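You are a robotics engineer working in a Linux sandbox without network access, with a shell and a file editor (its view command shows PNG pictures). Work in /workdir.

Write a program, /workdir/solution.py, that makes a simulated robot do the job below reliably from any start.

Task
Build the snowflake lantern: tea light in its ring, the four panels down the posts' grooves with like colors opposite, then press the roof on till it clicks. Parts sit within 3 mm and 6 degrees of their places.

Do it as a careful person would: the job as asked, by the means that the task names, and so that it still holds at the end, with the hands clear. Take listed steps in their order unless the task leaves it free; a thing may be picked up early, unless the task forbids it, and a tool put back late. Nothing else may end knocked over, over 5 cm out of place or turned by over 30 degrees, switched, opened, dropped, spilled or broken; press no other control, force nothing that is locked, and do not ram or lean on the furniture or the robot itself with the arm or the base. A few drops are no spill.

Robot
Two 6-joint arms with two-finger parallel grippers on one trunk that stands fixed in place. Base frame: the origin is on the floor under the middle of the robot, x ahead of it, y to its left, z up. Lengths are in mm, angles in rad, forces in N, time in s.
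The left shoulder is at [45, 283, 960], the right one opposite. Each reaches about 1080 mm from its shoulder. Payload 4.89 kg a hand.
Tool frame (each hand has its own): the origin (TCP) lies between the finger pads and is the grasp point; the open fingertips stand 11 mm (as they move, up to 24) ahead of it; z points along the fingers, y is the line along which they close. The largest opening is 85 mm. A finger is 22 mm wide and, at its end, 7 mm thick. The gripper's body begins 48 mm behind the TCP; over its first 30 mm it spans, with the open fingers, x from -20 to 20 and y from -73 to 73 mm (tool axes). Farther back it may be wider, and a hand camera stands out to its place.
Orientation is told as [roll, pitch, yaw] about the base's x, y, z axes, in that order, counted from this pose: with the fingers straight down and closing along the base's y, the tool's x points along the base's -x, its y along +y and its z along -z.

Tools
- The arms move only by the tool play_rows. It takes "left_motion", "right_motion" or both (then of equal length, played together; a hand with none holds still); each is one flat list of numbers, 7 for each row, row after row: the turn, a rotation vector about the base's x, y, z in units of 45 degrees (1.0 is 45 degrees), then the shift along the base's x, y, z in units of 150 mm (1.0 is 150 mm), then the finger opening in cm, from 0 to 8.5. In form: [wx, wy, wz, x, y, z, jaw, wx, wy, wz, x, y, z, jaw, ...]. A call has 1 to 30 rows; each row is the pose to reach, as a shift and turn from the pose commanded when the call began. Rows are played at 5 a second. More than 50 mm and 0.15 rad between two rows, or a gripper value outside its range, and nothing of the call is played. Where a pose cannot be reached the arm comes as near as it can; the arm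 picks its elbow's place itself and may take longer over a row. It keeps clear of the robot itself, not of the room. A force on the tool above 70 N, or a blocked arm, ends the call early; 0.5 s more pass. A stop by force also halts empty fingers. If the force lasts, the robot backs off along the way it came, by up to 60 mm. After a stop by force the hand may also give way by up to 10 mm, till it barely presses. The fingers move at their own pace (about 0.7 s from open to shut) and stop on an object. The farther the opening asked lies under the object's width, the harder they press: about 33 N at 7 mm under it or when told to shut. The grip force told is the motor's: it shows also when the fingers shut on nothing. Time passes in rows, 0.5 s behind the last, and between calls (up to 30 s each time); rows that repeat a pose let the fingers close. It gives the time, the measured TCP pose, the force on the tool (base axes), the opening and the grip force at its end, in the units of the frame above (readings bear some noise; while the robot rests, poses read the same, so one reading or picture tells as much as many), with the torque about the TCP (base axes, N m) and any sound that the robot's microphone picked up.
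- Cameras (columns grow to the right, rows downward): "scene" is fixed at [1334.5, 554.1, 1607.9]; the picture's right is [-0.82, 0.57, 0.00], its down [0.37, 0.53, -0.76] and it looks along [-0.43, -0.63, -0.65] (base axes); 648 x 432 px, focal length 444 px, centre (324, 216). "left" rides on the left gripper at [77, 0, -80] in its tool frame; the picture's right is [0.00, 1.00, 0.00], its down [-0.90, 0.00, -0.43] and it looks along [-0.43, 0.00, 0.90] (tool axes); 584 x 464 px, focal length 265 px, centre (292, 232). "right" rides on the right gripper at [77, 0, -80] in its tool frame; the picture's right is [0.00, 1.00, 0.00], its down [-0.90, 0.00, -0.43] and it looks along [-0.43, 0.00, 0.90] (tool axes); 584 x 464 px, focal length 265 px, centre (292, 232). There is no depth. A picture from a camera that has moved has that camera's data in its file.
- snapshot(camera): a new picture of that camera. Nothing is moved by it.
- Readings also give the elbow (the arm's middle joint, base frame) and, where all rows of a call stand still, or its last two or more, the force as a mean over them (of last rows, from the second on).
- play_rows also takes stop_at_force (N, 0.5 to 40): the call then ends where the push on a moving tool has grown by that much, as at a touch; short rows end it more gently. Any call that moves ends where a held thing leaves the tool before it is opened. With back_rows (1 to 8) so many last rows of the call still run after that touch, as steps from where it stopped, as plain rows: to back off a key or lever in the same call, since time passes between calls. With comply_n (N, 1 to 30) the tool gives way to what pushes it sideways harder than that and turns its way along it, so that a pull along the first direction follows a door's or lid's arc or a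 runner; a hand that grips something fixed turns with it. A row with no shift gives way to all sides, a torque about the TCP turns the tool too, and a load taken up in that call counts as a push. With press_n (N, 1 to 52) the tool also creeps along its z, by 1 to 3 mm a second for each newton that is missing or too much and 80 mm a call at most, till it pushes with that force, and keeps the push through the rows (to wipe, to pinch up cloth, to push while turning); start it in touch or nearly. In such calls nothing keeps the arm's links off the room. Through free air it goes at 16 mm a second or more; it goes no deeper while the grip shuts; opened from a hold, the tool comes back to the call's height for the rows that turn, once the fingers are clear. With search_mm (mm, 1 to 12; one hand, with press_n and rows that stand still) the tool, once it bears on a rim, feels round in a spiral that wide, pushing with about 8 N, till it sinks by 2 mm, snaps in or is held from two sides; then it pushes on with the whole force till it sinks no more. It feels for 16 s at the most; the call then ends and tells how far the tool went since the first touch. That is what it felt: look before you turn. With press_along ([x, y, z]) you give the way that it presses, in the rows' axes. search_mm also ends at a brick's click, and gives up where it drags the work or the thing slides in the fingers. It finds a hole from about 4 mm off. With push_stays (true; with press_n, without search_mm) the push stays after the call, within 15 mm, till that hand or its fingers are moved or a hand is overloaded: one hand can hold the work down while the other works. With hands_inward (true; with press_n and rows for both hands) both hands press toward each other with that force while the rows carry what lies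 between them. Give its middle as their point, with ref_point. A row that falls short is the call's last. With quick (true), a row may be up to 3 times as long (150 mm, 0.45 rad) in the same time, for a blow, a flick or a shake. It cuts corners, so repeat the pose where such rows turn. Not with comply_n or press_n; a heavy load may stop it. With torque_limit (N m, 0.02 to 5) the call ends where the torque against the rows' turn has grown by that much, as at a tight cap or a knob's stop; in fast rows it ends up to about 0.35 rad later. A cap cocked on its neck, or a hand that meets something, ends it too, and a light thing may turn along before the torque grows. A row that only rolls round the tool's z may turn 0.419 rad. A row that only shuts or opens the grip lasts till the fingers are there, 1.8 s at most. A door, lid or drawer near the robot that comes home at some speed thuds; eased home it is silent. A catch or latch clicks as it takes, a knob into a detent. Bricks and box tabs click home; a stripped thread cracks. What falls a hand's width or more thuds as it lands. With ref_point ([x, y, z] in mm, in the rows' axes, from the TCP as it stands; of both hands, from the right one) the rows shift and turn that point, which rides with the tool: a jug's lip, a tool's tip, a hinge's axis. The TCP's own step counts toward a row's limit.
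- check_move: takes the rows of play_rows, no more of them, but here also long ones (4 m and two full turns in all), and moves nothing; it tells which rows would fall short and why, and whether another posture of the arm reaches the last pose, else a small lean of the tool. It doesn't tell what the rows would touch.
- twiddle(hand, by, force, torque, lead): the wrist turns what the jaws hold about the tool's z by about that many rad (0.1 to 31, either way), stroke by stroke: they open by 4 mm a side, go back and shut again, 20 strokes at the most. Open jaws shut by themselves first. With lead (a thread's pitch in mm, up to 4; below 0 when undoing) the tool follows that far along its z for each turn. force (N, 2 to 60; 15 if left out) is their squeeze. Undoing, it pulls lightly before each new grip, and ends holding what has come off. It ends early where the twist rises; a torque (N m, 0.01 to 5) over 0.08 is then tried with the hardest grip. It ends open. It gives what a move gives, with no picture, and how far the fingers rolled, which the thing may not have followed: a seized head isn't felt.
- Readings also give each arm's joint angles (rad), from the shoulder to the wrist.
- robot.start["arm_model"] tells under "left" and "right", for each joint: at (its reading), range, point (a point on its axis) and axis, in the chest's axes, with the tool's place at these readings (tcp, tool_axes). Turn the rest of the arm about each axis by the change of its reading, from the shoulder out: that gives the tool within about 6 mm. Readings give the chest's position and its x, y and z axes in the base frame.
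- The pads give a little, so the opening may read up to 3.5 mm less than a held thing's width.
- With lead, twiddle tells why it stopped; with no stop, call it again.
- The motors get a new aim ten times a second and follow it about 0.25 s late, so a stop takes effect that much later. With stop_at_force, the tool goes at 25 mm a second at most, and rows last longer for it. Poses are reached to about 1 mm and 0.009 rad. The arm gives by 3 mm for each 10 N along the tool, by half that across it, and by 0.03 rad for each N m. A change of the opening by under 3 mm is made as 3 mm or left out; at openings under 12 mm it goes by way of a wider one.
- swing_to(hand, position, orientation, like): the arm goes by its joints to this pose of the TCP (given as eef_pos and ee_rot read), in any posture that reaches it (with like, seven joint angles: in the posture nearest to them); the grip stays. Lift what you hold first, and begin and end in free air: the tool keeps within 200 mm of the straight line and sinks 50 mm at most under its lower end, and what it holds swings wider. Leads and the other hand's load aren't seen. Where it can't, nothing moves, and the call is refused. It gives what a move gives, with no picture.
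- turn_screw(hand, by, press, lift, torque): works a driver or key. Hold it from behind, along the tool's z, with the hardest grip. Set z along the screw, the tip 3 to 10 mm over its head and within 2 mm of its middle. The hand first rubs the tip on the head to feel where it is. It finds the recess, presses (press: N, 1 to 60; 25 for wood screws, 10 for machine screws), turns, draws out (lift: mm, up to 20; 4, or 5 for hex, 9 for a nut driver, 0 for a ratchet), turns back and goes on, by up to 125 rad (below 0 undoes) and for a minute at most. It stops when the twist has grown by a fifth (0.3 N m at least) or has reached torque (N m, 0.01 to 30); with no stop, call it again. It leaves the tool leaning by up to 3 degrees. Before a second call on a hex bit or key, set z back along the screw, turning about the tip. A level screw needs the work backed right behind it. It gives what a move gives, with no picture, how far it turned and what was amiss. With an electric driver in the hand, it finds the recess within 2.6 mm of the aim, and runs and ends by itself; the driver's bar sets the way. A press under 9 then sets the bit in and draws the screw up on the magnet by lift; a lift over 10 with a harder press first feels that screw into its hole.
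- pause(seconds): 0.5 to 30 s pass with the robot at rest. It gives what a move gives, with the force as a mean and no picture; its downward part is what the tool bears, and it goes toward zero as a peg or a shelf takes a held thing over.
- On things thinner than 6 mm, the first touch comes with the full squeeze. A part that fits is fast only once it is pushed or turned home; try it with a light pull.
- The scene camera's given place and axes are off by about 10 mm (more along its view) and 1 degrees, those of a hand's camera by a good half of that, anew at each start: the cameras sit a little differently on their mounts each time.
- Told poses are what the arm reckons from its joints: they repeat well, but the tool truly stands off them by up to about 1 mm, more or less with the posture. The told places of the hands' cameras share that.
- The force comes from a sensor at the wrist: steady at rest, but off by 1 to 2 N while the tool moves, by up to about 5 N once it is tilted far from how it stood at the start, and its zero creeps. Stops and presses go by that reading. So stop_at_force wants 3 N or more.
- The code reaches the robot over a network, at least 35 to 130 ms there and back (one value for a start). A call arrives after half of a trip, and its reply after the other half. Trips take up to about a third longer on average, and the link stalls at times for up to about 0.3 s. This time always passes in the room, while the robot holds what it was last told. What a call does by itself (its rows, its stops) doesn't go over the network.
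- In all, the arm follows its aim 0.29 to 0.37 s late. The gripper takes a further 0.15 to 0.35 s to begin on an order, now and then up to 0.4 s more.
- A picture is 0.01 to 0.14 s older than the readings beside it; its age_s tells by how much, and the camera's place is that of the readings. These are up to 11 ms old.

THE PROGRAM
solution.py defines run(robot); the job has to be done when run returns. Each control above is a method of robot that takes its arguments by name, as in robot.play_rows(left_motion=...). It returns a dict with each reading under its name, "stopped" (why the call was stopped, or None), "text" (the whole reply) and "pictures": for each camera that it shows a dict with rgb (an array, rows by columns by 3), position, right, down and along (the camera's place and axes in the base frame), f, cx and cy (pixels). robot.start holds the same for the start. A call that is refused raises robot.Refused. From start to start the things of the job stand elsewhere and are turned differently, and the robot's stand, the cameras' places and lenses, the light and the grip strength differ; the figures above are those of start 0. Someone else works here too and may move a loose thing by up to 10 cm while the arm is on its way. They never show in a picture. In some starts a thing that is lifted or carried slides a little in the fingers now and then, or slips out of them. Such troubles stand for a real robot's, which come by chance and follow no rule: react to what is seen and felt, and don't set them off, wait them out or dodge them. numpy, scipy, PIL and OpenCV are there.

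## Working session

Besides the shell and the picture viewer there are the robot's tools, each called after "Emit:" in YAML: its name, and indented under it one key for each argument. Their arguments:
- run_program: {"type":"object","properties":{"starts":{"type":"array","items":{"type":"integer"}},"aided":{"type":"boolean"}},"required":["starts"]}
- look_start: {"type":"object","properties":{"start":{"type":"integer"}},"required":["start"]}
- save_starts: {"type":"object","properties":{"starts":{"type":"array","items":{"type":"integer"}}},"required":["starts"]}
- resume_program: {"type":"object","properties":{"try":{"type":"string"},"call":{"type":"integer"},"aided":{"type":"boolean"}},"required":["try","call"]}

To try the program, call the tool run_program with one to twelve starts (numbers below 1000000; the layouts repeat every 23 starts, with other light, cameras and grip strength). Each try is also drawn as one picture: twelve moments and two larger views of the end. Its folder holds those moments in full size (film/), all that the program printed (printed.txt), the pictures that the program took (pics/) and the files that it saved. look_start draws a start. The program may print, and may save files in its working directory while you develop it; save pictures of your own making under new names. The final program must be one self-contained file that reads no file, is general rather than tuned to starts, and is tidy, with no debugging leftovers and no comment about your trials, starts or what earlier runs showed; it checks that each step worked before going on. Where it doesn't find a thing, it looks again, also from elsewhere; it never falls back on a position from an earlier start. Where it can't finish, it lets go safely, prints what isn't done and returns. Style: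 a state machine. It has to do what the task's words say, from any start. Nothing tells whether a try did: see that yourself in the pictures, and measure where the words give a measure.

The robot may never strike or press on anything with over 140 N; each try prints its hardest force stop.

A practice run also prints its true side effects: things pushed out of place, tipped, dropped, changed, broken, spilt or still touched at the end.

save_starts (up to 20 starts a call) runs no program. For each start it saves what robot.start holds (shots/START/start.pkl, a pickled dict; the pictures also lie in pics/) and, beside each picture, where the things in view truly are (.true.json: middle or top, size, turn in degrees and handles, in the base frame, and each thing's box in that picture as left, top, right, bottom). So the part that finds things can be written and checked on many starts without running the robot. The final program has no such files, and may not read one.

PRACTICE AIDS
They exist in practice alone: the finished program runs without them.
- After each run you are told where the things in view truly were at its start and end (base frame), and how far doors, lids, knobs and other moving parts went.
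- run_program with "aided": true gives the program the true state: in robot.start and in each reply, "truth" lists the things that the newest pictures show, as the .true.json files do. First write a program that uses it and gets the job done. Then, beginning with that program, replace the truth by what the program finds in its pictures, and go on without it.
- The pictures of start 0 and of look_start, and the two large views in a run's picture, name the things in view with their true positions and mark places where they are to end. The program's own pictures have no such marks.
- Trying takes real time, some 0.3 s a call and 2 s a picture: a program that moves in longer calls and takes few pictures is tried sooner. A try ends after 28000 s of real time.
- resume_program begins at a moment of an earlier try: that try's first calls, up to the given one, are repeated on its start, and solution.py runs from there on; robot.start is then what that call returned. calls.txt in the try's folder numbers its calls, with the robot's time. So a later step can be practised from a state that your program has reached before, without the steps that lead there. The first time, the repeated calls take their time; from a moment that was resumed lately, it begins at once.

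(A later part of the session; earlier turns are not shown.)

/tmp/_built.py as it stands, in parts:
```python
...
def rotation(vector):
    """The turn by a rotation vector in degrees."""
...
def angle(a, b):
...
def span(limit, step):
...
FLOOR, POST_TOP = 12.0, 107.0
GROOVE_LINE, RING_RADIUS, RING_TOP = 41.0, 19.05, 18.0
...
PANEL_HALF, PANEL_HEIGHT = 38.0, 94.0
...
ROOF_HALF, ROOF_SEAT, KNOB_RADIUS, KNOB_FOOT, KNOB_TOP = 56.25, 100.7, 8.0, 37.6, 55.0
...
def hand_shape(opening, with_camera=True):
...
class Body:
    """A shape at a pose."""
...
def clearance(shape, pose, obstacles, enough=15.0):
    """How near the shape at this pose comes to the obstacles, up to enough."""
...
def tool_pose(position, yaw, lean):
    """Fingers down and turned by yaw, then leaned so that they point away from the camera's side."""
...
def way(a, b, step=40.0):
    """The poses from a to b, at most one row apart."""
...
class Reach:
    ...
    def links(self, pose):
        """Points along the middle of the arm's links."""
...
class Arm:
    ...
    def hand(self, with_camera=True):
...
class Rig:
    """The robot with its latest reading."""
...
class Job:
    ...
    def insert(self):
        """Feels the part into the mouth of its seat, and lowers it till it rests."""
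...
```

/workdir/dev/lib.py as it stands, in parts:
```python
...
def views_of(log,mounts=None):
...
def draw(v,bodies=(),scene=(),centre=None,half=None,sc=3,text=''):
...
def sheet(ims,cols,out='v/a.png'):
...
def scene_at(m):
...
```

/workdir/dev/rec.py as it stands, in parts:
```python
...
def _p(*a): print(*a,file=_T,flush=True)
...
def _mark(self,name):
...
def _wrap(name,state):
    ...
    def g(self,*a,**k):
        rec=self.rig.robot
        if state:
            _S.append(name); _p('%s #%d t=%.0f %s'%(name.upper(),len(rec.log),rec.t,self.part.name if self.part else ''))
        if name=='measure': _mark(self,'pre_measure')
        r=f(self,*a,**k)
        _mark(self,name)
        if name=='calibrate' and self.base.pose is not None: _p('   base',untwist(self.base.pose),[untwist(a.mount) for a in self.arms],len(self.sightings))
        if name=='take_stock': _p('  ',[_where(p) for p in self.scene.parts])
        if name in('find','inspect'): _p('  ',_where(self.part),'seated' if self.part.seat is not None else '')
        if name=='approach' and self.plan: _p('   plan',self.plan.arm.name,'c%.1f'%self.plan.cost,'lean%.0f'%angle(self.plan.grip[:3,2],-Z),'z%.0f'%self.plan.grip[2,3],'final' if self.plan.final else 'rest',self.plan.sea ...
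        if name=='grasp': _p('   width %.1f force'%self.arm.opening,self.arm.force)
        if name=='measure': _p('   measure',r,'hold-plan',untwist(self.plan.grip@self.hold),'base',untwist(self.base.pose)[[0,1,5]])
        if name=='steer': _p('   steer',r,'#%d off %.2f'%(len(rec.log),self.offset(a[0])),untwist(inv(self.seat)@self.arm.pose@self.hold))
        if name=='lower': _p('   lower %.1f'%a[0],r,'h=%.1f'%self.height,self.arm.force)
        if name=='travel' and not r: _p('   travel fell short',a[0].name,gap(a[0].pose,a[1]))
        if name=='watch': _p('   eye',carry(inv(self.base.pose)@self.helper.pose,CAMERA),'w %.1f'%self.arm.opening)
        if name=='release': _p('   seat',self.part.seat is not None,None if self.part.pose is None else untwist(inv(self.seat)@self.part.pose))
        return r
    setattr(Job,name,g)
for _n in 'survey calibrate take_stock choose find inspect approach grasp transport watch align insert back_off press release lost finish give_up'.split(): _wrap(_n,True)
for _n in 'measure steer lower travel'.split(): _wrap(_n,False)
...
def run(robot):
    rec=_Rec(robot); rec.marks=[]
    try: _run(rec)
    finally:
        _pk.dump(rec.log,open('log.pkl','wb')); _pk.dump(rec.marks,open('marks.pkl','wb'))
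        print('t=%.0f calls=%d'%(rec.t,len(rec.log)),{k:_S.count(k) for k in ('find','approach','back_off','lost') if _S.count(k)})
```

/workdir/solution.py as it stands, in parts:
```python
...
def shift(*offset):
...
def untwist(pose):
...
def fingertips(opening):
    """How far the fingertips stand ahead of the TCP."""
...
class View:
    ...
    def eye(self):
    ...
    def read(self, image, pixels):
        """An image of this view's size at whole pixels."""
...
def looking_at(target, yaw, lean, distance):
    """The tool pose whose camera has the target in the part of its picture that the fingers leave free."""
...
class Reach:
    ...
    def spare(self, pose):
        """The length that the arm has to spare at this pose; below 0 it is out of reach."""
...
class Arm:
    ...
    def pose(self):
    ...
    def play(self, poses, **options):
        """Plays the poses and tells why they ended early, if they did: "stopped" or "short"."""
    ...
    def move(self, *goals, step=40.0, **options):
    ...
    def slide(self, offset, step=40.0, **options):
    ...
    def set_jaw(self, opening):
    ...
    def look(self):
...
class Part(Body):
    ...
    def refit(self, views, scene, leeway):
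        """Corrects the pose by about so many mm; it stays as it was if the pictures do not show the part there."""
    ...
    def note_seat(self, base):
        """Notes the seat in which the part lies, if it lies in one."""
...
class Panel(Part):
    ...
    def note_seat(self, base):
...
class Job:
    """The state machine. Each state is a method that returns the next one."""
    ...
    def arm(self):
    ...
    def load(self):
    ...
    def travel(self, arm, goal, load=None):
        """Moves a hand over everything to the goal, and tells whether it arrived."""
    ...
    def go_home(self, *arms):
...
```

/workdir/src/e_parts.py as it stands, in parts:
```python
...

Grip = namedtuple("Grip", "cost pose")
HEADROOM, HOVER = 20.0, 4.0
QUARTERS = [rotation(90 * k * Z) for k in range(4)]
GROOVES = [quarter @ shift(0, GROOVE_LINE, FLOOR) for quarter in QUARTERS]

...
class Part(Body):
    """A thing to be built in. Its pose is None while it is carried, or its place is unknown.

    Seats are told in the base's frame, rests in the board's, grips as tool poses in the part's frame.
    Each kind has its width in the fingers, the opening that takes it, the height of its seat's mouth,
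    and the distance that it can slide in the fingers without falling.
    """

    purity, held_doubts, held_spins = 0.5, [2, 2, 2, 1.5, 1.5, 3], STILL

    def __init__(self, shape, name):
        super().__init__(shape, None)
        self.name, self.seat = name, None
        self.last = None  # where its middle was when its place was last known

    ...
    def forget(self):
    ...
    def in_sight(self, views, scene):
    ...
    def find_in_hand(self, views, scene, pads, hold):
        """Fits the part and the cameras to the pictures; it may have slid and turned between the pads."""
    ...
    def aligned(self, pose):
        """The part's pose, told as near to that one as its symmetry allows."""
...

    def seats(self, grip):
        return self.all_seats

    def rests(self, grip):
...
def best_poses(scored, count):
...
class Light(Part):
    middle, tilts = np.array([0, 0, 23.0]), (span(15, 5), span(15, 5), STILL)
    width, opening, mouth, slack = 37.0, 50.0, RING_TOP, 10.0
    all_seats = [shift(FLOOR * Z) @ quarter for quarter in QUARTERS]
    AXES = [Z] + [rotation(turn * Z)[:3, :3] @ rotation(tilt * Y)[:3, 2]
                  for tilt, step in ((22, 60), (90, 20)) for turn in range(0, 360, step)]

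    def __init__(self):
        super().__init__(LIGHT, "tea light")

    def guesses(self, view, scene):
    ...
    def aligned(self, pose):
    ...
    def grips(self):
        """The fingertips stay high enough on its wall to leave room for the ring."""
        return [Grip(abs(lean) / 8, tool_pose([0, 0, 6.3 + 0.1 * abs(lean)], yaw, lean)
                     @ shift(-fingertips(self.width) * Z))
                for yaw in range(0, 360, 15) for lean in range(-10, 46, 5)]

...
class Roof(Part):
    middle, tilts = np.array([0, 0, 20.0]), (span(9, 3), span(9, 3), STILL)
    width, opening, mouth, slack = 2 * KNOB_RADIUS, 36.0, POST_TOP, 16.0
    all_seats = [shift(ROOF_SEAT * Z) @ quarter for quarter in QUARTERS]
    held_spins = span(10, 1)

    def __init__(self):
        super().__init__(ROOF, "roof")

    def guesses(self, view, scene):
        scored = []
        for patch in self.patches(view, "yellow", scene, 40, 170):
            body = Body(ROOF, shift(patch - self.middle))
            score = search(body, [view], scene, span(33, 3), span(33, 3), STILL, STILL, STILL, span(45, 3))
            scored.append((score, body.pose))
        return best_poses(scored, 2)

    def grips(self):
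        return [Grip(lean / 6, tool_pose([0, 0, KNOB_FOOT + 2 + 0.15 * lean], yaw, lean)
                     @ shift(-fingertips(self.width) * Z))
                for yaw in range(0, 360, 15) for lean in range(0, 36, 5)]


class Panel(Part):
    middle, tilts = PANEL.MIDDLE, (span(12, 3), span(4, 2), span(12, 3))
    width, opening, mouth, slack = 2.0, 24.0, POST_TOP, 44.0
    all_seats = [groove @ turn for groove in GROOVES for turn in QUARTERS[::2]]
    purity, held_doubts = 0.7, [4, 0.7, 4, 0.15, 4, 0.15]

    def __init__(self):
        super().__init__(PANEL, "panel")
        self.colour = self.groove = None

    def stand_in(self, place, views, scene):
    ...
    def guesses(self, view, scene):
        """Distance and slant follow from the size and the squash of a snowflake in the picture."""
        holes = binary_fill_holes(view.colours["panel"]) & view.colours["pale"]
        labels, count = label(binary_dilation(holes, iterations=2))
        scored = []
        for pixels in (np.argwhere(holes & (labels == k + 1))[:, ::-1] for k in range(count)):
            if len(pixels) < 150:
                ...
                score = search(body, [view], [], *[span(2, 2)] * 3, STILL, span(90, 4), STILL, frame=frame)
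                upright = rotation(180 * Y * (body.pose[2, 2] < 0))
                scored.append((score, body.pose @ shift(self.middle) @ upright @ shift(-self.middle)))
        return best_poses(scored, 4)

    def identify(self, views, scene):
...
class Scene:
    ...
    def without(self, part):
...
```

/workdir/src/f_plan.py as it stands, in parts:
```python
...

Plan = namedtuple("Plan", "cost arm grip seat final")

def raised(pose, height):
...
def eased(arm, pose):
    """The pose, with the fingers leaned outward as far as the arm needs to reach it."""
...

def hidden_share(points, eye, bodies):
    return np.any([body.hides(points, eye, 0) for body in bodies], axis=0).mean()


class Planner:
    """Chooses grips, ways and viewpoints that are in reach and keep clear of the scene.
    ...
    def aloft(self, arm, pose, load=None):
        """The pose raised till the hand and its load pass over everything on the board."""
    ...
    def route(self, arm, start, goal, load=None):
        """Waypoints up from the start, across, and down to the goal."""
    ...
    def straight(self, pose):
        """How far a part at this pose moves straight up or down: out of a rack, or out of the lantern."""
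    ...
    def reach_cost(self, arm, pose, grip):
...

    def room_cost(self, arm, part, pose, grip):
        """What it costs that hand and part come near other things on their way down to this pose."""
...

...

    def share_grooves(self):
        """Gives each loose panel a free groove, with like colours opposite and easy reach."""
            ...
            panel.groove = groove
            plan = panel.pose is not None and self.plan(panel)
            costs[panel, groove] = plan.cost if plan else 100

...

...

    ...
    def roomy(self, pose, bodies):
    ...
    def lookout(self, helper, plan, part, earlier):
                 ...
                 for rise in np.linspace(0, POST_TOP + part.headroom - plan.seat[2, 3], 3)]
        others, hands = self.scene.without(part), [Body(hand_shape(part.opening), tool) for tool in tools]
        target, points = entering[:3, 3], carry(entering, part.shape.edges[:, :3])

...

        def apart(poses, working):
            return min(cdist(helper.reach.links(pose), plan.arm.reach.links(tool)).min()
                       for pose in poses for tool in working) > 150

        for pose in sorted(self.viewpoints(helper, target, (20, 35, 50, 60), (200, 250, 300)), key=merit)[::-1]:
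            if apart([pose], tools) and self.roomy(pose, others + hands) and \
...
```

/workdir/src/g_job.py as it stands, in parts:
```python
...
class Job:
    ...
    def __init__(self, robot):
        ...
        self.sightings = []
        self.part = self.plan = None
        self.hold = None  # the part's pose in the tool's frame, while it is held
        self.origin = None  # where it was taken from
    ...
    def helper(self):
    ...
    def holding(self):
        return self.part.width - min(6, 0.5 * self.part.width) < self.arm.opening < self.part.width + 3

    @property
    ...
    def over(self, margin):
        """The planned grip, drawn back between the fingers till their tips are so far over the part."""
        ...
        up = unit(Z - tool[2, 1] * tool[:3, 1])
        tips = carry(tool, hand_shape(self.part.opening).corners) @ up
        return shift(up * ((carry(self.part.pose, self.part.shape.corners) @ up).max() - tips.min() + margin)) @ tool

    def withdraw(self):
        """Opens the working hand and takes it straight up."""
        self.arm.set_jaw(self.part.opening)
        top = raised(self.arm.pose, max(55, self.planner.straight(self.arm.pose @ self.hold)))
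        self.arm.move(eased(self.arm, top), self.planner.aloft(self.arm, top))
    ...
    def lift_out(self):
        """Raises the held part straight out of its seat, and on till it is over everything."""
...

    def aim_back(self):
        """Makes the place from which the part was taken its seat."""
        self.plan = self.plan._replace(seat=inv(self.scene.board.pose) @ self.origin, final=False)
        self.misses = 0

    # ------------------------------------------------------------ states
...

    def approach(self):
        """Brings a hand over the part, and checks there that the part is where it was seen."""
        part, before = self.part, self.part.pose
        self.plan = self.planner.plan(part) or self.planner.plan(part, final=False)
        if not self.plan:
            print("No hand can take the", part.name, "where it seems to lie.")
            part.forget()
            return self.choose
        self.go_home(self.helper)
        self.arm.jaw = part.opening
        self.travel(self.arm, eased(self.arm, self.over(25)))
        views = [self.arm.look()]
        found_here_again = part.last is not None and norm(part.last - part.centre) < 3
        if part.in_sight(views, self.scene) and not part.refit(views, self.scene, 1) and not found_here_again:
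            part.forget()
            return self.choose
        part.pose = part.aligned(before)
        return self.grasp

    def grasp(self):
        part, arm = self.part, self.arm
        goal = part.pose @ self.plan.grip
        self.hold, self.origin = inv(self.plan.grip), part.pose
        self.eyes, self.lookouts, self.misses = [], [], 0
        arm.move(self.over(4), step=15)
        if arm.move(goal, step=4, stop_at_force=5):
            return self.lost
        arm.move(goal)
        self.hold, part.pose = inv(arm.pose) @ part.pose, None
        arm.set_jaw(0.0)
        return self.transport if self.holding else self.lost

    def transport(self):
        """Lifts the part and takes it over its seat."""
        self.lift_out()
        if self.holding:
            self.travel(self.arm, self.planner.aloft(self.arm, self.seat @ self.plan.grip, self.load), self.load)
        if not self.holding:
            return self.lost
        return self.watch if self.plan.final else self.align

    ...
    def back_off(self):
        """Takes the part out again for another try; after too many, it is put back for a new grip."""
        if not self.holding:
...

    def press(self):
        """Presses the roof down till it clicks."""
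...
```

View /workdir/runs/014_start114/film.png

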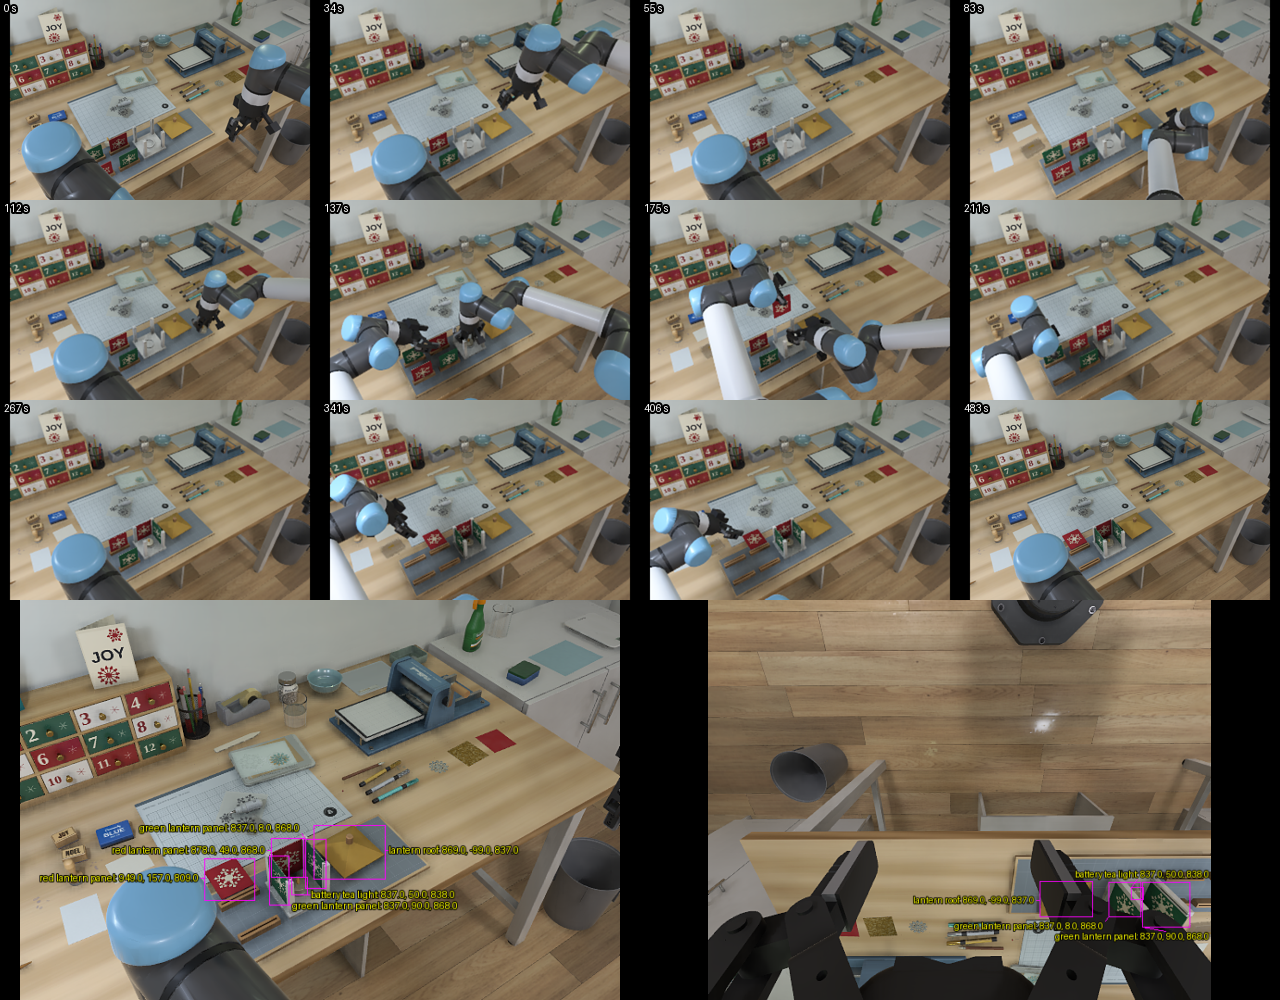

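```bash
cd /workdir; cat > dev/resume.py <<'EOF'
# resume.py RUN_startN call [extra.py] : dev build that restores the job's state as it was after that call
import sys,pickle,base64,glob
d,K=sys.argv[1],int(sys.argv[2])
log=pickle.load(open('/workdir/runs/%s/log.pkl'%d,'rb')); marks=pickle.load(open('/workdir/runs/%s/marks.pkl'%d,'rb'))
m=[m for m in marks if m[0]<=K+1][-1]; print('state after',m[0]-1,m[1])
start={k:v for k,v in log[0][2].items() if k!='pictures'}
for n,kw,r in log[:K+1]:
    if isinstance(r,dict) and 'left_eef_pos' in r: start.update({k:v for k,v in r.items() if k!='pictures'})
blob=base64.b64encode(pickle.dumps((start,m[2]))).decode()
src=''.join(open(f).read() for f in sorted(glob.glob('/workdir/src/*.py')))+open('/workdir/dev/rec.py').read()
src+='''
import base64
_START,_M=_pk.loads(base64.b64decode(%r))
def _first(job): return job.choose
def _run(rec):
    rec.start={**_START,'pictures':{}}; rec.log[0]=('start',{},rec.start)
    job=Job(rec); S=job.scene; S.base.pose=_M['base']; S.board.pose=_M['board']
    for p,q,s in zip(S.parts,_M['parts'],_M['seats']):
        p.pose=q
        if s is not None: p.pose=S.base.pose@s; p.note_seat(S.base)
    for p,c in zip(S.panels,_M['colours']): p.colour=c; p.name=c+' panel'
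    for a in job.arms: a.mount=_M['mounts'][a.name]
    job.part=S.parts[_M['part'] or 0]; _mark(job,'calibrate')
    job.survey=lambda: _first(job)
    job.run()
'''%blob
for f in sys.argv[3:]: src+=open(f).read()
open('/workdir/solution.py','w').write(src)
EOF
cp solution.py /tmp/solution_014.py; rm -rf /tmp/src_014; cp -r src /tmp/src_014
cat > /tmp/x1.py <<'EOF'
def _first(job):
    part=job.part; arm=job.arms[0]; job.go_home(*job.arms)
    P=part.pose; n=P[:3,1]*np.sign(P[2,1]); best=None
    for s in (1,-1):
        T=np.eye(4); T[:3,2]=-n; T[:3,1]=s*P[:3,0]; T[:3,0]=np.cross(T[:3,1],T[:3,2]); T[:3,3]=part.centre
        if T[0,0]<0: best=T
    T=best@shift(0,0,-fingertips(83)+1)
    print('spare',arm.reach.spare(T),untwist(T))
    arm.jaw=83.0; job.travel(arm,T@shift(0,0,-50)); v=arm.look(); print(part.refit([v],job.scene,2),part.centre)
    arm.move(T@shift(0,0,-8),step=15); r=arm.move(T@shift(0,0,5),step=1,stop_at_force=3); print(r,untwist(inv(T)@arm.pose),arm.force)
    def say(t): print(t,arm.opening,job.rig.reading['left_grip_force'],arm.force,untwist(inv(T)@arm.pose),job.rig.reading.get('heard'))
    arm.jaw=75.0; arm.move(arm.aim@shift(0,0,-1.5)); arm.play([arm.aim]*3); say('75')
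    arm.slide(30*Z,step=6); say('lift'); arm.look()
    arm.slide(60*Z,step=20); say('lift'); arm.look()
    other=job.arms[1]; other.move(looking_at(arm.pose[:3,3],70,55,250)); other.look()
    for j in (72,69,0):
        arm.set_jaw(float(j)); arm.play([arm.aim]*5); say(str(j)); other.look(); arm.look()
    print(job.rig.reading['text'][:600])
EOF
python3 dev/resume.py 014_start114 183 /tmp/x1.py; sed -n '182,186p' runs/014_start114/calls.txt | cut -c1-150
```

```text
state after 183 choose
182 355.3 s play_rows
183 355.4 s snapshot
184 360.8 s play_rows
185 364.3 s play_rows
186 364.4 s snapshot
```

Emit:
resume_program:
  try: "014_start114"
  call: 183

```text
start 114: the program crashed; ended at 361 s after 1 calls; force stops 0; side effects: none; picture: runs/015_start114/film.png
truly, at the start (base frame, mm): battery tea light middle [943.0, 186.0, 824.0], turned 158.0 degrees; red lantern panel middle [794.0, 272.0, 856.0], turned -90.0 degrees; green lantern panel middle [882.0, 272.0, 856.0], turned -90.0 degrees; red lantern panel middle [882.0, 164.0, 856.0], turned -90.0 degrees; green lantern panel middle [794.0, 164.0, 856.0], turned -90.0 degrees; lantern roof middle [869.0, -99.0, 837.0], turned 93.0 degrees; lantern base middle [838.0, 50.0, 862.0], turned -90.0 degrees; lantern project board middle [838.0, 50.0, 812.0], turned -90.0 degrees
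truly, at the end (base frame, mm): battery tea light middle [837.0, 50.0, 838.0], turned 158.0 degrees; red lantern panel middle [878.0, 49.0, 868.0], turned 90.0 degrees; green lantern panel middle [837.0, 8.0, 868.0], turned 1.0 degrees; red lantern panel middle [949.0, 157.0, 809.0], turned -90.0 degrees; green lantern panel middle [837.0, 90.0, 868.0], turned 0.0 degrees; lantern roof middle [869.0, -99.0, 837.0], turned 93.0 degrees
t=360 calls=2 {}
Traceback (most recent call last):
  File "solution.py", line 1666, in run
    try: _run(rec)
         ~~~~^^^^^
  File "solution.py", line 1684, in _run
    job.run()
    ~~~~~~~^^
  File "solution.py", line 1260, in run
    state = state()
  File "solution.py", line 1683, in <lambda>
    job.survey=lambda: _first(job)
                       ~~~~~~^^^^^
  File "solution.py", line 1687, in _first
    P=part.pose; n=P[:3,1]*np.sign(P[2,1]); best=None
                   ~^^^^^^
TypeError: 'NoneType' object is not subscriptable
```

```bash
cd /workdir; sed -i "s/m=\[m for m in marks if m\[0\]<=K+1\]\[-1\]/m=[m for m in marks if m[0]>=K+1 and m[1] in ('inspect','take_stock','release','lost','choose')][0]/" dev/resume.py; python3 dev/resume.py 014_start114 183 /tmp/x1.py
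```

```text
state after 183 inspect
```

Emit:
resume_program:
  try: "014_start114"
  call: 183

```text
start 114: the program ran to its end; ended at 392 s after 25 calls; force stops 0; side effects: none; picture: runs/016_start114/film.png
truly, at the start (base frame, mm): battery tea light middle [943.0, 186.0, 824.0], turned 158.0 degrees; red lantern panel middle [794.0, 272.0, 856.0], turned -90.0 degrees; green lantern panel middle [882.0, 272.0, 856.0], turned -90.0 degrees; red lantern panel middle [882.0, 164.0, 856.0], turned -90.0 degrees; green lantern panel middle [794.0, 164.0, 856.0], turned -90.0 degrees; lantern roof middle [869.0, -99.0, 837.0], turned 93.0 degrees; lantern base middle [838.0, 50.0, 862.0], turned -90.0 degrees; lantern project board middle [838.0, 50.0, 812.0], turned -90.0 degrees
truly, at the end (base frame, mm): battery tea light middle [837.0, 50.0, 838.0], turned 158.0 degrees; red lantern panel middle [878.0, 49.0, 868.0], turned 90.0 degrees; green lantern panel middle [837.0, 8.0, 868.0], turned 1.0 degrees; red lantern panel middle [949.0, 157.0, 809.0], turned -90.0 degrees; green lantern panel middle [837.0, 90.0, 868.0], turned 0.0 degrees; lantern roof middle [869.0, -99.0, 837.0], turned 93.0 degrees; lantern base middle [837.0, 50.0, 862.0], turned -90.0 degrees; lantern project board middle [837.0, 50.0, 812.0], turned -90.0 degrees; small acrylic block middle [1062.0, 42.0, 809.0], turned -75.0 degrees; medium silver snowflake middle [1077.0, 52.0, 804.0], turned -88.0 degrees; large acrylic block middle [1005.0, 325.0, 806.0], turned -82.0 degrees; small silver snowflake middle [1119.0, 83.0, 804.0], turned -67.0 degrees; glue nozzle middle [1117.0, 62.0, 816.0], turned -5.0 degrees; white card panel middle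 [1118.0, 45.0, 804.0], turned -129.0 degrees; fine-tip glue bottle middle [1114.0, 22.0, 816.0], turned -5.0 degrees; grid paper pad middle [1124.0, 39.0, 802.0], turned -90.0 degrees
spare -28.067630237482945 [ 949.7  156.8  820.6    0.3 -175.4   -0.7]
True [949.1 156.8 809.8]
short [  8.4   1.6 -69.6   2.1  -8.1   0.1] [ 0.4  0.1 -0.3]
75 74.8 0.1 [ 0.6  0.3 -0.5] [  7.9   1.7 -70.4   2.1  -8.1   0.1] None
lift 74.8 0.0 [ 0.6  0.  -0.8] [ 12.1   2.9 -88.5   2.3  -8.3   0.1] None
lift 74.8 0.1 [ 0.7 -0.2 -0.2] [ 13.9   3.4 -98.8   2.5  -8.6   0.1] None
72 72.0 0.2 [ 0.6  0.5 -0.1] [ 14.2   2.9 -98.9   2.6  -8.7   0.1] None
69 68.8 0.0 [ 0.   0.3 -0.3] [ 14.2   2.9 -98.9   2.6  -8.7   0.1] None
0 0.0 17.5 [0.6 0.6 0. ] [ 14.2   2.9 -98.9   2.6  -8.7   0.1] None
t: 392.2
left_eef_pos: [943.5, 158.9, 920.3]
left_ee_rot: [-0.037, -0.072, 0.004]
left_force: [0.6, 0.6, 0.0]
left_mean force: [0.22, 0.35, -0.23]
left_wrist_torque: [-0.08, 0.07, 0.0]
left_grip_width: 0.0
left_grip_force: 17.5
left_joint angles: [0.134, 1.285, 0.0, 0.096, 1.456, 1.545, 0.138]
left_elbow: [462.8, 358.2, 1080.1]
right_eef_pos: [902.6, 44.9, 1034.5]
right_ee_rot: [-0.004, -0.96, 1.22]
right_force: [0.0, -1.9, -0.3]
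right_mean force: [-0.11, -1.74, -0.32]
right_wrist_torque: [0.19, 0.0, 0.17]
right_grip_width: 85.2
right_grip_force: 0.0
right_joint angles: [0.183, 0.963, 0.0, 0.8
t=392 calls=26 {}
```

```bash
cd /workdir; python3 - <<'EOF'
s=open('/tmp/x1.py').read()
s=s.replace("T=best@shift(0,0,-fingertips(83)+1)","T=best@shift(0,0,1-11*np.sin(np.radians(25)))@rotation(-25*Y)@shift(0,0,-fingertips(83))")
s=s.replace("arm.slide(60*Z,step=20)","arm.slide(np.array([-100,0,60]),step=20)")
open('/tmp/x1.py','w').write(s)
EOF
python3 dev/resume.py 014_start114 183 /tmp/x1.py
```

```text
state after 183 inspect
```

Emit:
resume_program:
  try: "014_start114"
  call: 183

```text
start 114: the program ran to its end; ended at 391 s after 25 calls; force stops 0; side effects: lantern panel2 is still touched; lantern base is still touched; picture: runs/017_start114/film.png
truly, at the start (base frame, mm): battery tea light middle [943.0, 186.0, 824.0], turned 158.0 degrees; red lantern panel middle [794.0, 272.0, 856.0], turned -90.0 degrees; green lantern panel middle [882.0, 272.0, 856.0], turned -90.0 degrees; red lantern panel middle [882.0, 164.0, 856.0], turned -90.0 degrees; green lantern panel middle [794.0, 164.0, 856.0], turned -90.0 degrees; lantern roof middle [869.0, -99.0, 837.0], turned 93.0 degrees; lantern base middle [838.0, 50.0, 862.0], turned -90.0 degrees; lantern project board middle [838.0, 50.0, 812.0], turned -90.0 degrees
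truly, at the end (base frame, mm): battery tea light middle [814.0, 50.0, 859.0], turned 155.0 degrees; red lantern panel middle [834.0, 50.0, 906.0], turned 91.0 degrees; green lantern panel middle [800.0, 8.0, 885.0], turned 1.0 degrees; red lantern panel middle [849.0, 158.0, 899.0], turned -90.0 degrees; green lantern panel middle [799.0, 90.0, 885.0], turned 1.0 degrees; lantern roof middle [869.0, -99.0, 837.0], turned 93.0 degrees; lantern base middle [802.0, 50.0, 880.0], turned -89.0 degrees; lantern project board middle [837.0, 50.0, 812.0], turned -90.0 degrees; large acrylic block middle [1005.0, 325.0, 806.0], turned -82.0 degrees; small acrylic block middle [1062.0, 42.0, 809.0], turned -75.0 degrees; medium silver snowflake middle [1077.0, 52.0, 804.0], turned -88.0 degrees; small silver snowflake middle [1119.0, 83.0, 804.0], turned -67.0 degrees; glue nozzle middle [1117.0, 62.0, 816.0], turned -5.0 degrees; white card panel middle [1118.0, 45.0, 804.0], turned -129.0 degrees; fine-tip glue bottle middle [1114.0, 22.0, 816.0], turned -5.0 degrees; grid paper pad middle [1124.0, 39.0, 802.0], turned -90.0 degrees
spare 75.78017872939142 [945.1 156.8 824.5  -0.1 159.6   0.7]
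True [949.3 156.8 809.8]
None [ 0.4 -0.3  5.3  0.2 -0.   0.2] [0.1 0.  0.3]
75 76.0 2.2 [ 0.6  0.2 -0.4] [-0.1 -0.3  3.5  0.2 -0.   0.2] None
lift 76.0 2.1 [ 0.3  0.1 -0.2] [-10.6  -0.1 -24.6   0.2  -0.    0.2] None
lift 76.0 2.8 [1.1 0.4 0. ] [  62.4    0.9 -115.4    0.1   -0.     0.1] None
72 76.0 9.6 [0.5 0.2 0.5] [  62.2    0.8 -115.6    0.2    0.1   -0. ] None
69 76.0 15.0 [0.8 0.5 0.2] [  62.     0.8 -115.4    0.1    0.2   -0.2] None
0 76.0 24.1 [1.6 0.4 1.3] [  61.9    0.8 -115.7   -0.2   -0.    -0.1] None
t: 391.1
left_eef_pos: [846.8, 156.6, 911.4]
left_ee_rot: [0.011, -0.356, 0.002]
left_force: [1.6, 0.4, 1.3]
left_mean force: [1.63, 0.56, 1.38]
left_wrist_torque: [-0.11, 0.16, 0.06]
left_grip_width: 76.0
left_grip_force: 24.1
left_joint angles: [0.183, 0.752, 0.0, 1.257, 2.358, 1.646, 0.175]
left_elbow: [344.0, 359.8, 1269.9]
right_eef_pos: [804.8, 42.6, 1024.9]
right_ee_rot: [0.0, -0.957, 1.216]
right_force: [-0.2, -2.0, 0.0]
right_mean force: [-0.38, -1.86, -0.16]
right_wrist_torque: [0.16, 0.0, 0.16]
right_grip_width: 85.2
right_grip_force: 0.1
right_joint angles: [0.204, 0.737, 0.0, 1.28
t=391 calls=26 {}
```

```bash
cd /workdir; cat dev/pics.py; python3 - <<'EOF'
import sys; sys.path.insert(0,'dev')
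from lib import *
log=load('runs/017_start114'); vs=views_of(log)
print([(v.i,v.cam) for v in vs])
sheet([draw(v,sc=1,text='%d %s'%(v.i,v.cam)) for v in (vs[0],vs[1],vs[-2],vs[-1])],2)
EOF
```

```text
import sys; sys.path.insert(0,'dev')
from lib import *
d='runs/'+sys.argv[1]; log=load(d); ids=[int(a) for a in sys.argv[2:]]
ims=[]
for i,(n,kw,r) in enumerate(log):
    if n=='snapshot' and i in ids:
        im=r['pictures'][kw['camera']]['rgb'][...,::-1].copy(); cv2.putText(im,'%d %s'%(i,kw['camera']),(3,14),0,0.5,(0,255,255),1); ims.append(im)
sheet(ims,min(3,len(ims)))
[(3, 'left'), (9, 'left'), (11, 'left'), (13, 'right'), (16, 'right'), (17, 'left'), (20, 'right'), (21, 'left'), (24, 'right'), (25, 'left')]
```

View /workdir/v/a.png

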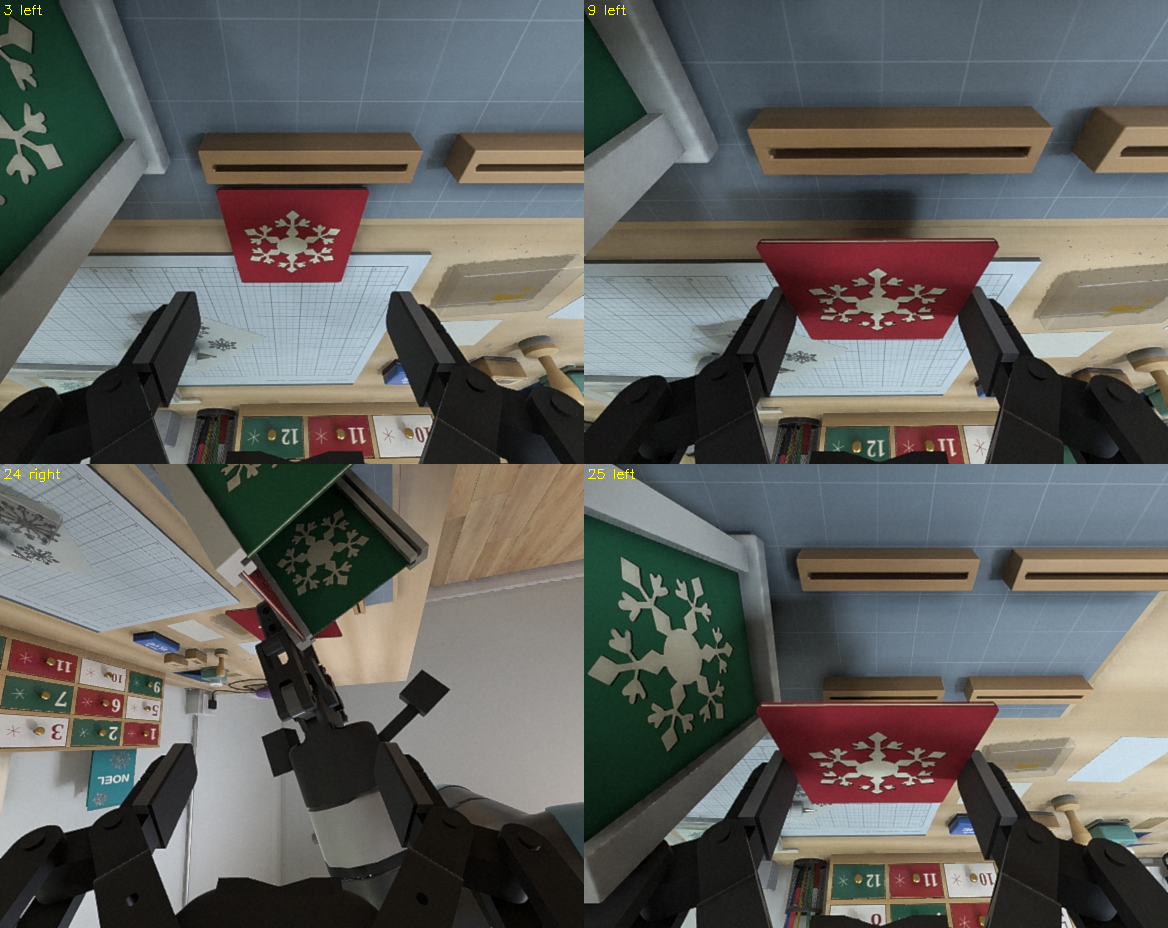

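```bash
cd /workdir; python3 - <<'EOF'
def sub(p,*pairs):
    s=open(p).read()
    for a,b in pairs:
        assert s.count(a)==1,(p,a,s.count(a))
        s=s.replace(a,b)
    open(p,'w').write(s)
sub('src/e_parts.py',
('''Grip = namedtuple("Grip", "cost pose")
''','''Grip = namedtuple("Grip", "cost pose")
Jaws = namedtuple("Jaws", "width open shut")  # what the fingers hold, and the openings before and while they do
EDGEWISE = Jaws(2 * PANEL_HALF, 2 * PANEL_HALF + 6, 2 * PANEL_HALF - 2)
'''),
('''    Each kind has its width in the fingers, the opening that takes it, the height of its seat's mouth,
    and the distance that it can slide in the fingers without falling.
''','''    Each kind has its jaws, the height of its seat's mouth, and the slack that it has for sliding in the fingers.
'''),
("width, opening, mouth, slack = 37.0, 50.0, RING_TOP, 10.0","jaws, mouth, slack = Jaws(37.0, 50.0, 0.0), RING_TOP, 10.0"),
("width, opening, mouth, slack = 2 * KNOB_RADIUS, 36.0, POST_TOP, 16.0","jaws, mouth, slack = Jaws(2 * KNOB_RADIUS, 36.0, 0.0), POST_TOP, 16.0"),
("width, opening, mouth, slack = 2.0, 24.0, POST_TOP, 44.0","jaws, mouth, slack = Jaws(2.0, 24.0, 0.0), POST_TOP, 44.0"),
('''                     @ shift(-fingertips(self.width) * Z))
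                for yaw in range(0, 360, 15) for lean in range(-10''','''                     @ shift(-fingertips(self.jaws.width) * Z))
                for yaw in range(0, 360, 15) for lean in range(-10'''),
('''                     @ shift(-fingertips(self.width) * Z))
                for yaw in range(0, 360, 15) for lean in range(0''','''                     @ shift(-fingertips(self.jaws.width) * Z))
                for yaw in range(0, 360, 15) for lean in range(0'''),
('''                upright = rotation(180 * Y * (body.pose[2, 2] < 0))
                scored.append((score, body.pose @ shift(self.middle) @ upright @ shift(-self.middle)))
        return best_poses(scored, 4)
''','''                scored.append((score, self.upright(body.pose)))
        return best_poses(scored, 4)

    def upright(self, pose):
        """The same place, with the higher end counted as the top."""
        return pose @ shift(self.middle) @ rotation(180 * Y * (pose[2, 2] < 0)) @ shift(-self.middle)
'''),
('''    def seats(self, grip):
        return [GROOVES[self.groove]''','''    def edge_grips(self):
        """For a panel that lies: the fingertips reach just past its face, beside its long edges."""
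        return [Grip(abs(lean) / 10 + abs(along) / 20, shift(self.middle + along * Z) @ rotation(face * X)
                     @ tool_pose((11 * np.sin(np.radians(abs(lean))) - 1) * Z, yaw, lean)
                     @ shift(-fingertips(EDGEWISE.open) * Z))
                for face in (90, -90) for yaw in (90, -90) for lean in range(-20, 31, 10) for along in span(30, 10)]

    def seats(self, grip):
        return [GROOVES[self.groove]'''),
('''    def seats(self, grip):
        return self.all_seats
''','''    def edge_grips(self):
        return []

    def seats(self, grip):
        return self.all_seats
'''))
s=open('src/f_plan.py').read()
a=s.index('    def room_cost('); b=s.index('    def share_grooves')
s=s[:a]+'''    def room_cost(self, part, pose, plan):
        """What it costs that hand and part come near other things on their way down to this pose."""
        others, tool, hold = self.scene.without(part), pose @ plan.grip, inv(plan.grip)
        top = raised(tool, self.straight(pose))
        slanted = way(top, self.aloft(plan.arm, top, (part, hold)), 25)
        least = 3 + min(clearance(part.shape, at @ hold, others, 7) for at in slanted)
        for at in [tool, *way(tool, top, 25), *slanted]:
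            if least > 1:
                least = min(least, clearance(hand_shape(plan.jaws.open), at, others, 10))
        return (10 - least) ** 2 / 16 if least > 1 else np.inf

    def cheapest(self, part, options, start, frame):
        """The best of the plans, with the room at the start and at their seats counted in; None if none works."""
        best, least, at_start = None, np.inf, {}
        for option in sorted(options, key=lambda option: option.cost):
            if option.cost >= least:
                break
            key = option.arm, id(option.grip)
            if key not in at_start:
                at_start[key] = self.room_cost(part, start, option)
            cost = option.cost + at_start[key]
            if cost < least and option.seat is not None:
                cost += self.room_cost(part, frame @ option.seat, option)
            if cost < least:
                best, least = option._replace(cost=cost), cost
        return best

    def plan(self, part, arms, final=True):
        """An arm, a grip and a seat for the part, or with final false, a place to put it down."""
        options, frame = [], (self.scene.base if final else self.scene.board).pose
        for arm, grip in itertools.product(arms, part.grips()):
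            cost = grip.cost + self.reach_cost(arm, part.pose, grip.pose)
            for seat in (part.seats if final else part.rests)(grip.pose) if cost < np.inf else ():
                total = cost + self.reach_cost(arm, frame @ seat, grip.pose)
                options.append(Plan(total, arm, grip.pose, part.jaws, seat, final))
        return self.cheapest(part, options, part.pose, frame)

    def plan_pick_up(self, part):
        """An arm and a grip that take a lying panel by its edges."""
        options = [Plan(grip.cost + self.reach_cost(arm, part.pose, grip.pose), arm, grip.pose, EDGEWISE, None, False)
                   for arm in self.arms for grip in part.edge_grips()]
        return self.cheapest(part, options, raised(part.pose, 4), None)

    def plan_hand_over(self, giver, taker, part, hold):
        """The pose in which the giver holds out a panel, its free end rising toward the taker, and the taker's plan."""
        for final, back, turn, lean in itertools.product((True, False), (40, 100), (90, 70), range(50, 91, 10)):
            position = [self.scene.base.pose[0, 3] - back, 20 * giver.side, self.scene.top + 80]
            offer = self.aloft(giver, tool_pose(position, -turn * giver.side, lean), (part, hold))
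            part.pose = part.upright(offer @ hold)
            plan = giver.reach.spare(offer) > 15 and self.plan(part, [taker], final)
            tool, part.pose = plan and part.pose @ plan.grip, None
            if plan and apart(giver, [offer], taker, [tool]) and \\
                    clearance(hand_shape(plan.jaws.open), tool, [Body(hand_shape(85), offer)]) > 8:
                return offer, plan
        return None, None

'''+s[b:]
open('src/f_plan.py','w').write(s)
sub('src/f_plan.py',
('"cost arm grip seat final"','"cost arm grip jaws seat final"'),
("plan = panel.pose is not None and self.plan(panel)","plan = panel.pose is not None and self.plan(panel, self.arms)"),
('''def hidden_share(''','''def apart(arm, poses, other, others):
    """Whether two arms keep clear of each other at all of these poses."""
    return min(cdist(arm.reach.links(a), other.reach.links(b)).min() for a in poses for b in others) > 150


def hidden_share('''),
('''        def apart(poses, working):
            return min(cdist(helper.reach.links(pose), plan.arm.reach.links(tool)).min()
                       for pose in poses for tool in working) > 150

''',''),
('''            if apart([pose], tools) and self.roomy(pose, others + hands) and \\
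                    apart(self.route(helper, helper.home, pose), tools[-1:]):''','''            if apart(helper, [pose], plan.arm, tools) and self.roomy(pose, others + hands) and \\
                    apart(helper, self.route(helper, helper.home, pose), plan.arm, tools[-1:]):'''),
("hand_shape(part.opening), tool) for tool in tools]","hand_shape(plan.jaws.open), tool) for tool in tools]"))
s=open('src/g_job.py').read()
a=s.index('    def approach(self):'); b=s.index('    def transport(self):')
s=s[:a]+'''    def approach(self):
        """Brings a hand over the part, and checks there that the part is where it was seen."""
        part, planner, before = self.part, self.planner, self.part.pose
        self.plan = planner.plan(part, self.arms) or planner.plan(part, self.arms, False) or planner.plan_pick_up(part)
        if not self.plan:
            print("No hand can take the", part.name, "where it seems to lie.")
            part.forget()
            return self.choose
        self.go_home(self.helper)
        self.arm.jaw = self.plan.jaws.open
        self.travel(self.arm, eased(self.arm, self.over(25)))
        views = [self.arm.look()]
        found_here_again = part.last is not None and norm(part.last - part.centre) < 3
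        if part.in_sight(views, self.scene) and not part.refit(views, self.scene, 1) and not found_here_again:
            part.forget()
            return self.choose
        part.pose = self.origin = part.aligned(before)
        self.eyes, self.lookouts, self.misses = [], [], 0
        return self.pick_up if self.plan.jaws is EDGEWISE else self.grasp

    def grasp(self):
        """Takes the part with the planned grip."""
        return self.transport if self.pinch() else self.lost

    def pick_up(self):
        """Feels down on both sides of a lying panel, and takes it lightly by its edges."""
        arm, goal = self.arm, self.part.pose @ self.plan.grip
        arm.move(self.over(4), step=15)
        arm.move(raised(goal, -5), step=1, stop_at_force=3)
        deep_enough = arm.pose[2, 3] < goal[2, 3] + 2.5
        arm.move(arm.aim @ shift((fingertips(EDGEWISE.open) - fingertips(EDGEWISE.width)) * Z))
        return self.hold_out if self.shut(deep_enough) else self.lost

    def hold_out(self):
        """Lifts the panel by its edges, and holds it out to the other hand."""
        self.lift_out()
        offer, plan = self.planner.plan_hand_over(self.arm, self.helper, self.part, self.hold)
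        if self.holding and plan:
            self.travel(self.arm, offer, self.load)
        if not self.holding:
            return self.lost
        self.next_plan = plan
        return self.take_over if plan else self.put_back

    def take_over(self):
        """The other hand pinches the panel's upper end; only then the first one lets go."""
        part, giver, taker, giving = self.part, self.arm, self.helper, self.plan
        held = inv(giver.pose) @ part.upright(giver.pose @ self.hold)
        self.plan = self.next_plan
        for _ in range(3):
            part.pose, taker.jaw = giver.pose @ held, self.plan.jaws.open
            taker.move(self.over(25))
            if not part.find_in_hand([giver.look(), taker.look()], self.scene, giver.pose, held):
                part.pose = giver.pose @ held
            retreat = self.over(25)
            if not taker.move(retreat, step=15) and self.pinch():
                giver.set_jaw(85.0)
                giver.move(giver.aim @ shift(-50 * Z), step=15)
                self.go_home(giver)
                return self.transport
            taker.set_jaw(self.plan.jaws.open)
            taker.move(retreat, step=15)
        self.plan, self.hold, part.pose = giving, inv(giving.grip), None
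        return self.put_back

'''+s[b:]
open('src/g_job.py','w').write(s)
sub('src/g_job.py',
("        self.part = self.plan = None\n","        self.part = self.plan = self.next_plan = None\n"),
("        return self.part.width - min(6, 0.5 * self.part.width) < self.arm.opening < self.part.width + 3\n",
 "        width, _, shut = self.plan.jaws\n        return max(width - 6, shut + 1) < self.arm.opening < width + 3\n"),
("hand_shape(self.part.opening).corners) @ up","hand_shape(self.plan.jaws.open).corners) @ up"),
('''    def withdraw(self):
        """Opens the working hand and takes it straight up."""
        self.arm.set_jaw(self.part.opening)
''','''    def shut(self, arrived):
        """Shuts the fingers if they have arrived around the part, and tells whether they hold it."""
        self.hold, self.part.pose = inv(self.arm.pose) @ self.part.pose, None
        if arrived:
            self.arm.set_jaw(self.plan.jaws.shut)
        return self.holding

    def pinch(self):
        """Feels down around the part and takes it; tells whether it is held."""
        goal = self.part.pose @ self.plan.grip
        self.arm.move(self.over(4), step=15)
        return self.shut(not self.arm.move(goal, step=4, stop_at_force=5) and not self.arm.move(goal))

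    def withdraw(self):
        """Opens the working hand and takes it straight up."""
        self.arm.set_jaw(self.plan.jaws.open)
'''),
('''    def aim_back(self):
        """Makes the place from which the part was taken its seat."""
        self.plan = self.plan._replace(seat=inv(self.scene.board.pose) @ self.origin, final=False)
        self.misses = 0
''','''    def turn_back(self):
        """Lifts the held part clear, and makes the place from which it was taken its seat."""
        self.lift_out()
        self.go_home(self.helper)
        self.plan = self.plan._replace(seat=inv(self.scene.board.pose) @ self.origin, final=False)
        self.misses = 0
'''),
('''            self.lift_out()
            self.go_home(self.helper)
            self.aim_back()
            return self.transport
''','''            return self.put_back
'''),
('''    def press(self):''','''    def put_back(self):
        """Returns the part to where it was, to begin anew with it."""
        self.turn_back()
        return self.transport

    def press(self):'''),
('''            self.lift_out()
            self.go_home(self.helper)
            self.aim_back()
''','''            self.turn_back()
'''),
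('''        """Takes the part out again for another try; after too many, it is put back for a new grip."""''','''        """Takes the part out again for another try."""'''))
sub('dev/rec.py',("approach grasp transport","approach grasp pick_up hold_out take_over put_back transport"),
("if name=='grasp': _p(","if name in('grasp','pick_up','hold_out','take_over'): _p("),
("self.plan.seat[:2,3],_where","None if self.plan.seat is None else self.plan.seat[:2,3],_where"),
("('find','approach','back_off','lost')","('find','approach','back_off','lost','pick_up','put_back')"))
EOF
cat > dev/t_hand.py <<'EOF'
import sys; sys.path.insert(0,'dev')
from lib import *
class R:
    def __init__(s,st): s.start=st
log=load('runs/014_start114'); marks=pickle.load(open('runs/014_start114/marks.pkl','rb'))
m=[m for m in marks if m[1]=='inspect' and m[0]>180][0][2]
S=scene_at(m); rig=Rig(R(log[0][2])); P=Planner(rig.arms,S); p=S.parts[m['part']]; p.groove=1
t0=time.time(); pl=P.plan_pick_up(p); print(time.time()-t0,pl.cost,pl.arm.name,untwist(p.pose@pl.grip),angle((p.pose@pl.grip)[:3,2],-Z))
for arm in rig.arms:
  for g in p.edge_grips()[3:42:7]:
    for groove in (0,1,2,3):
        p.groove=groove; p.pose=None; t0=time.time(); offer,plan=P.plan_hand_over(arm,rig.other(arm),p,inv(g.pose))
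        print('|',*(['NONE'] if plan is None else [offer[:3,3].round(),'l%.0f c%.1f'%(angle(offer[:3,2],-Z),plan.cost),plan.final,'%.1fs'%(time.time()-t0)]),end='')
    print()
EOF
python3 dev/t_hand.py
```

```text
0.20058560371398926 2.5000000000000075 left [955.9  156.81 823.41  -0.15 164.62   0.71] 15.38363033983402
| NONE| NONE| NONE| NONE
| NONE| NONE| NONE| NONE
| NONE| NONE| NONE| NONE
| NONE| NONE| NONE| NONE
| NONE| NONE| NONE| NONE
| NONE| NONE| NONE| NONE
| NONE| NONE| NONE| NONE
| NONE| NONE| NONE| NONE
| NONE| NONE| NONE| NONE
| NONE| NONE| NONE| NONE
| NONE| NONE| NONE| NONE
| NONE| NONE| NONE| NONE
```

```bash
cd /workdir; cat >> dev/t_hand.py <<'EOF'
EOF
cat > dev/t_hand2.py <<'EOF'
exec(open('dev/t_hand.py').read().split('for arm in')[0])
giver,taker=rig.arms; hold=inv(p.edge_grips()[17].pose); p.groove=1
for back,turn,lean in itertools.product((40,100,200),(90,70,110),(50,70)):
    p.pose=None
    offer=P.aloft(giver,tool_pose([S.base.pose[0,3]-back,20,S.top+80],-turn,lean),(p,hold)); p.pose=p.upright(offer@hold)
    plan=P.plan(p,[taker]); msg=''
    if plan:
        tool=p.pose@plan.grip; msg=plan.cost,cdist(giver.reach.links(offer),taker.reach.links(tool)).min(),clearance(hand_shape(24),tool,[Body(hand_shape(85),offer)])
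    print(back,turn,lean,'spare %.0f'%giver.reach.spare(offer),offer[:3,2],p.pose[:3,2],msg)
EOF
python3 dev/t_hand2.py
```

```text
0.17474579811096191 2.5000000000000075 left [955.9  156.81 823.41  -0.15 164.62   0.71] 15.38363033983402
40 90 50 spare 134 [ 0.   -0.77 -0.64] [ 0.   -0.64  0.77] (np.float64(1.3471571795858606), np.float64(111.90312091870413), 15.0)
40 90 70 spare -164 [-0.58 -0.62  0.52] [ 0.68 -0.03  0.73] 
40 70 50 spare 188 [ 0.26 -0.72 -0.64] [ 0.22 -0.6   0.77] (np.float64(1.3472783464692477), np.float64(111.90312091870412), 15.0)
40 70 70 spare 208 [ 0.32 -0.88 -0.34] [ 0.12 -0.32  0.94] (np.float64(1.3474363017696147), np.float64(111.90312091870409), 15.0)
40 110 50 spare 57 [-0.26 -0.72 -0.64] [-0.22 -0.6   0.77] (np.float64(1.3490201079163557), np.float64(111.90312091870413), 15.0)
40 110 70 spare -104 [-0.4  -0.84  0.37] [0.61 0.05 0.79] 
100 90 50 spare 190 [ 0.   -0.77 -0.64] [ 0.   -0.64  0.77] (np.float64(1.3471571795858606), np.float64(111.90312091870413), 15.0)
100 90 70 spare -118 [-0.62 -0.57  0.54] [ 0.68 -0.06  0.73] 
100 70 50 spare 243 [ 0.26 -0.72 -0.64] [ 0.22 -0.6   0.77] (np.float64(1.3472783464692477), np.float64(111.90312091870412), 15.0)
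100 70 70 spare 266 [ 0.32 -0.88 -0.34] [ 0.12 -0.32  0.94] (np.float64(1.3474363017696147), np.float64(111.90312091870409), 15.0)
100 110 50 spare 113 [-0.26 -0.72 -0.64] [-0.22 -0.6   0.77] (np.float64(1.3490201079163557), np.float64(111.90312091870413), 15.0)
100 110 70 spare -58 [-0.45 -0.81  0.38] [0.62 0.02 0.78] 
200 90 50 spare 282 [ 0.   -0.77 -0.64] [ 0.   -0.64  0.77] (np.float64(1.3471571795858606), np.float64(111.90312091870413), 15.0)
200 90 70 spare 108 [-0.07 -0.89  0.45] [-0.88  0.27  0.39] (np.float64(6.763399254066499), np.float64(109.32063339780937), 15.0)
200 70 50 spare 334 [ 0.26 -0.72 -0.64] [ 0.22 -0.6   0.77] (np.float64(1.3472783464692477), np.float64(111.90312091870412), 15.0)
200 70 70 spare 362 [ 0.32 -0.88 -0.34] [ 0.12 -0.32  0.94] (np.float64(1.3474363017696147), np.float64(111.90312091870409), 15.0)
200 110 50 spare 205 [-0.26 -0.72 -0.64] [-0.22 -0.6   0.77] (np.float64(1.3490201079163557), np.float64(111.90312091870413), 15.0)
200 110 70 spare 57 [-0.35 -0.86  0.36] [ 0.91 -0.23  0.33] 
```

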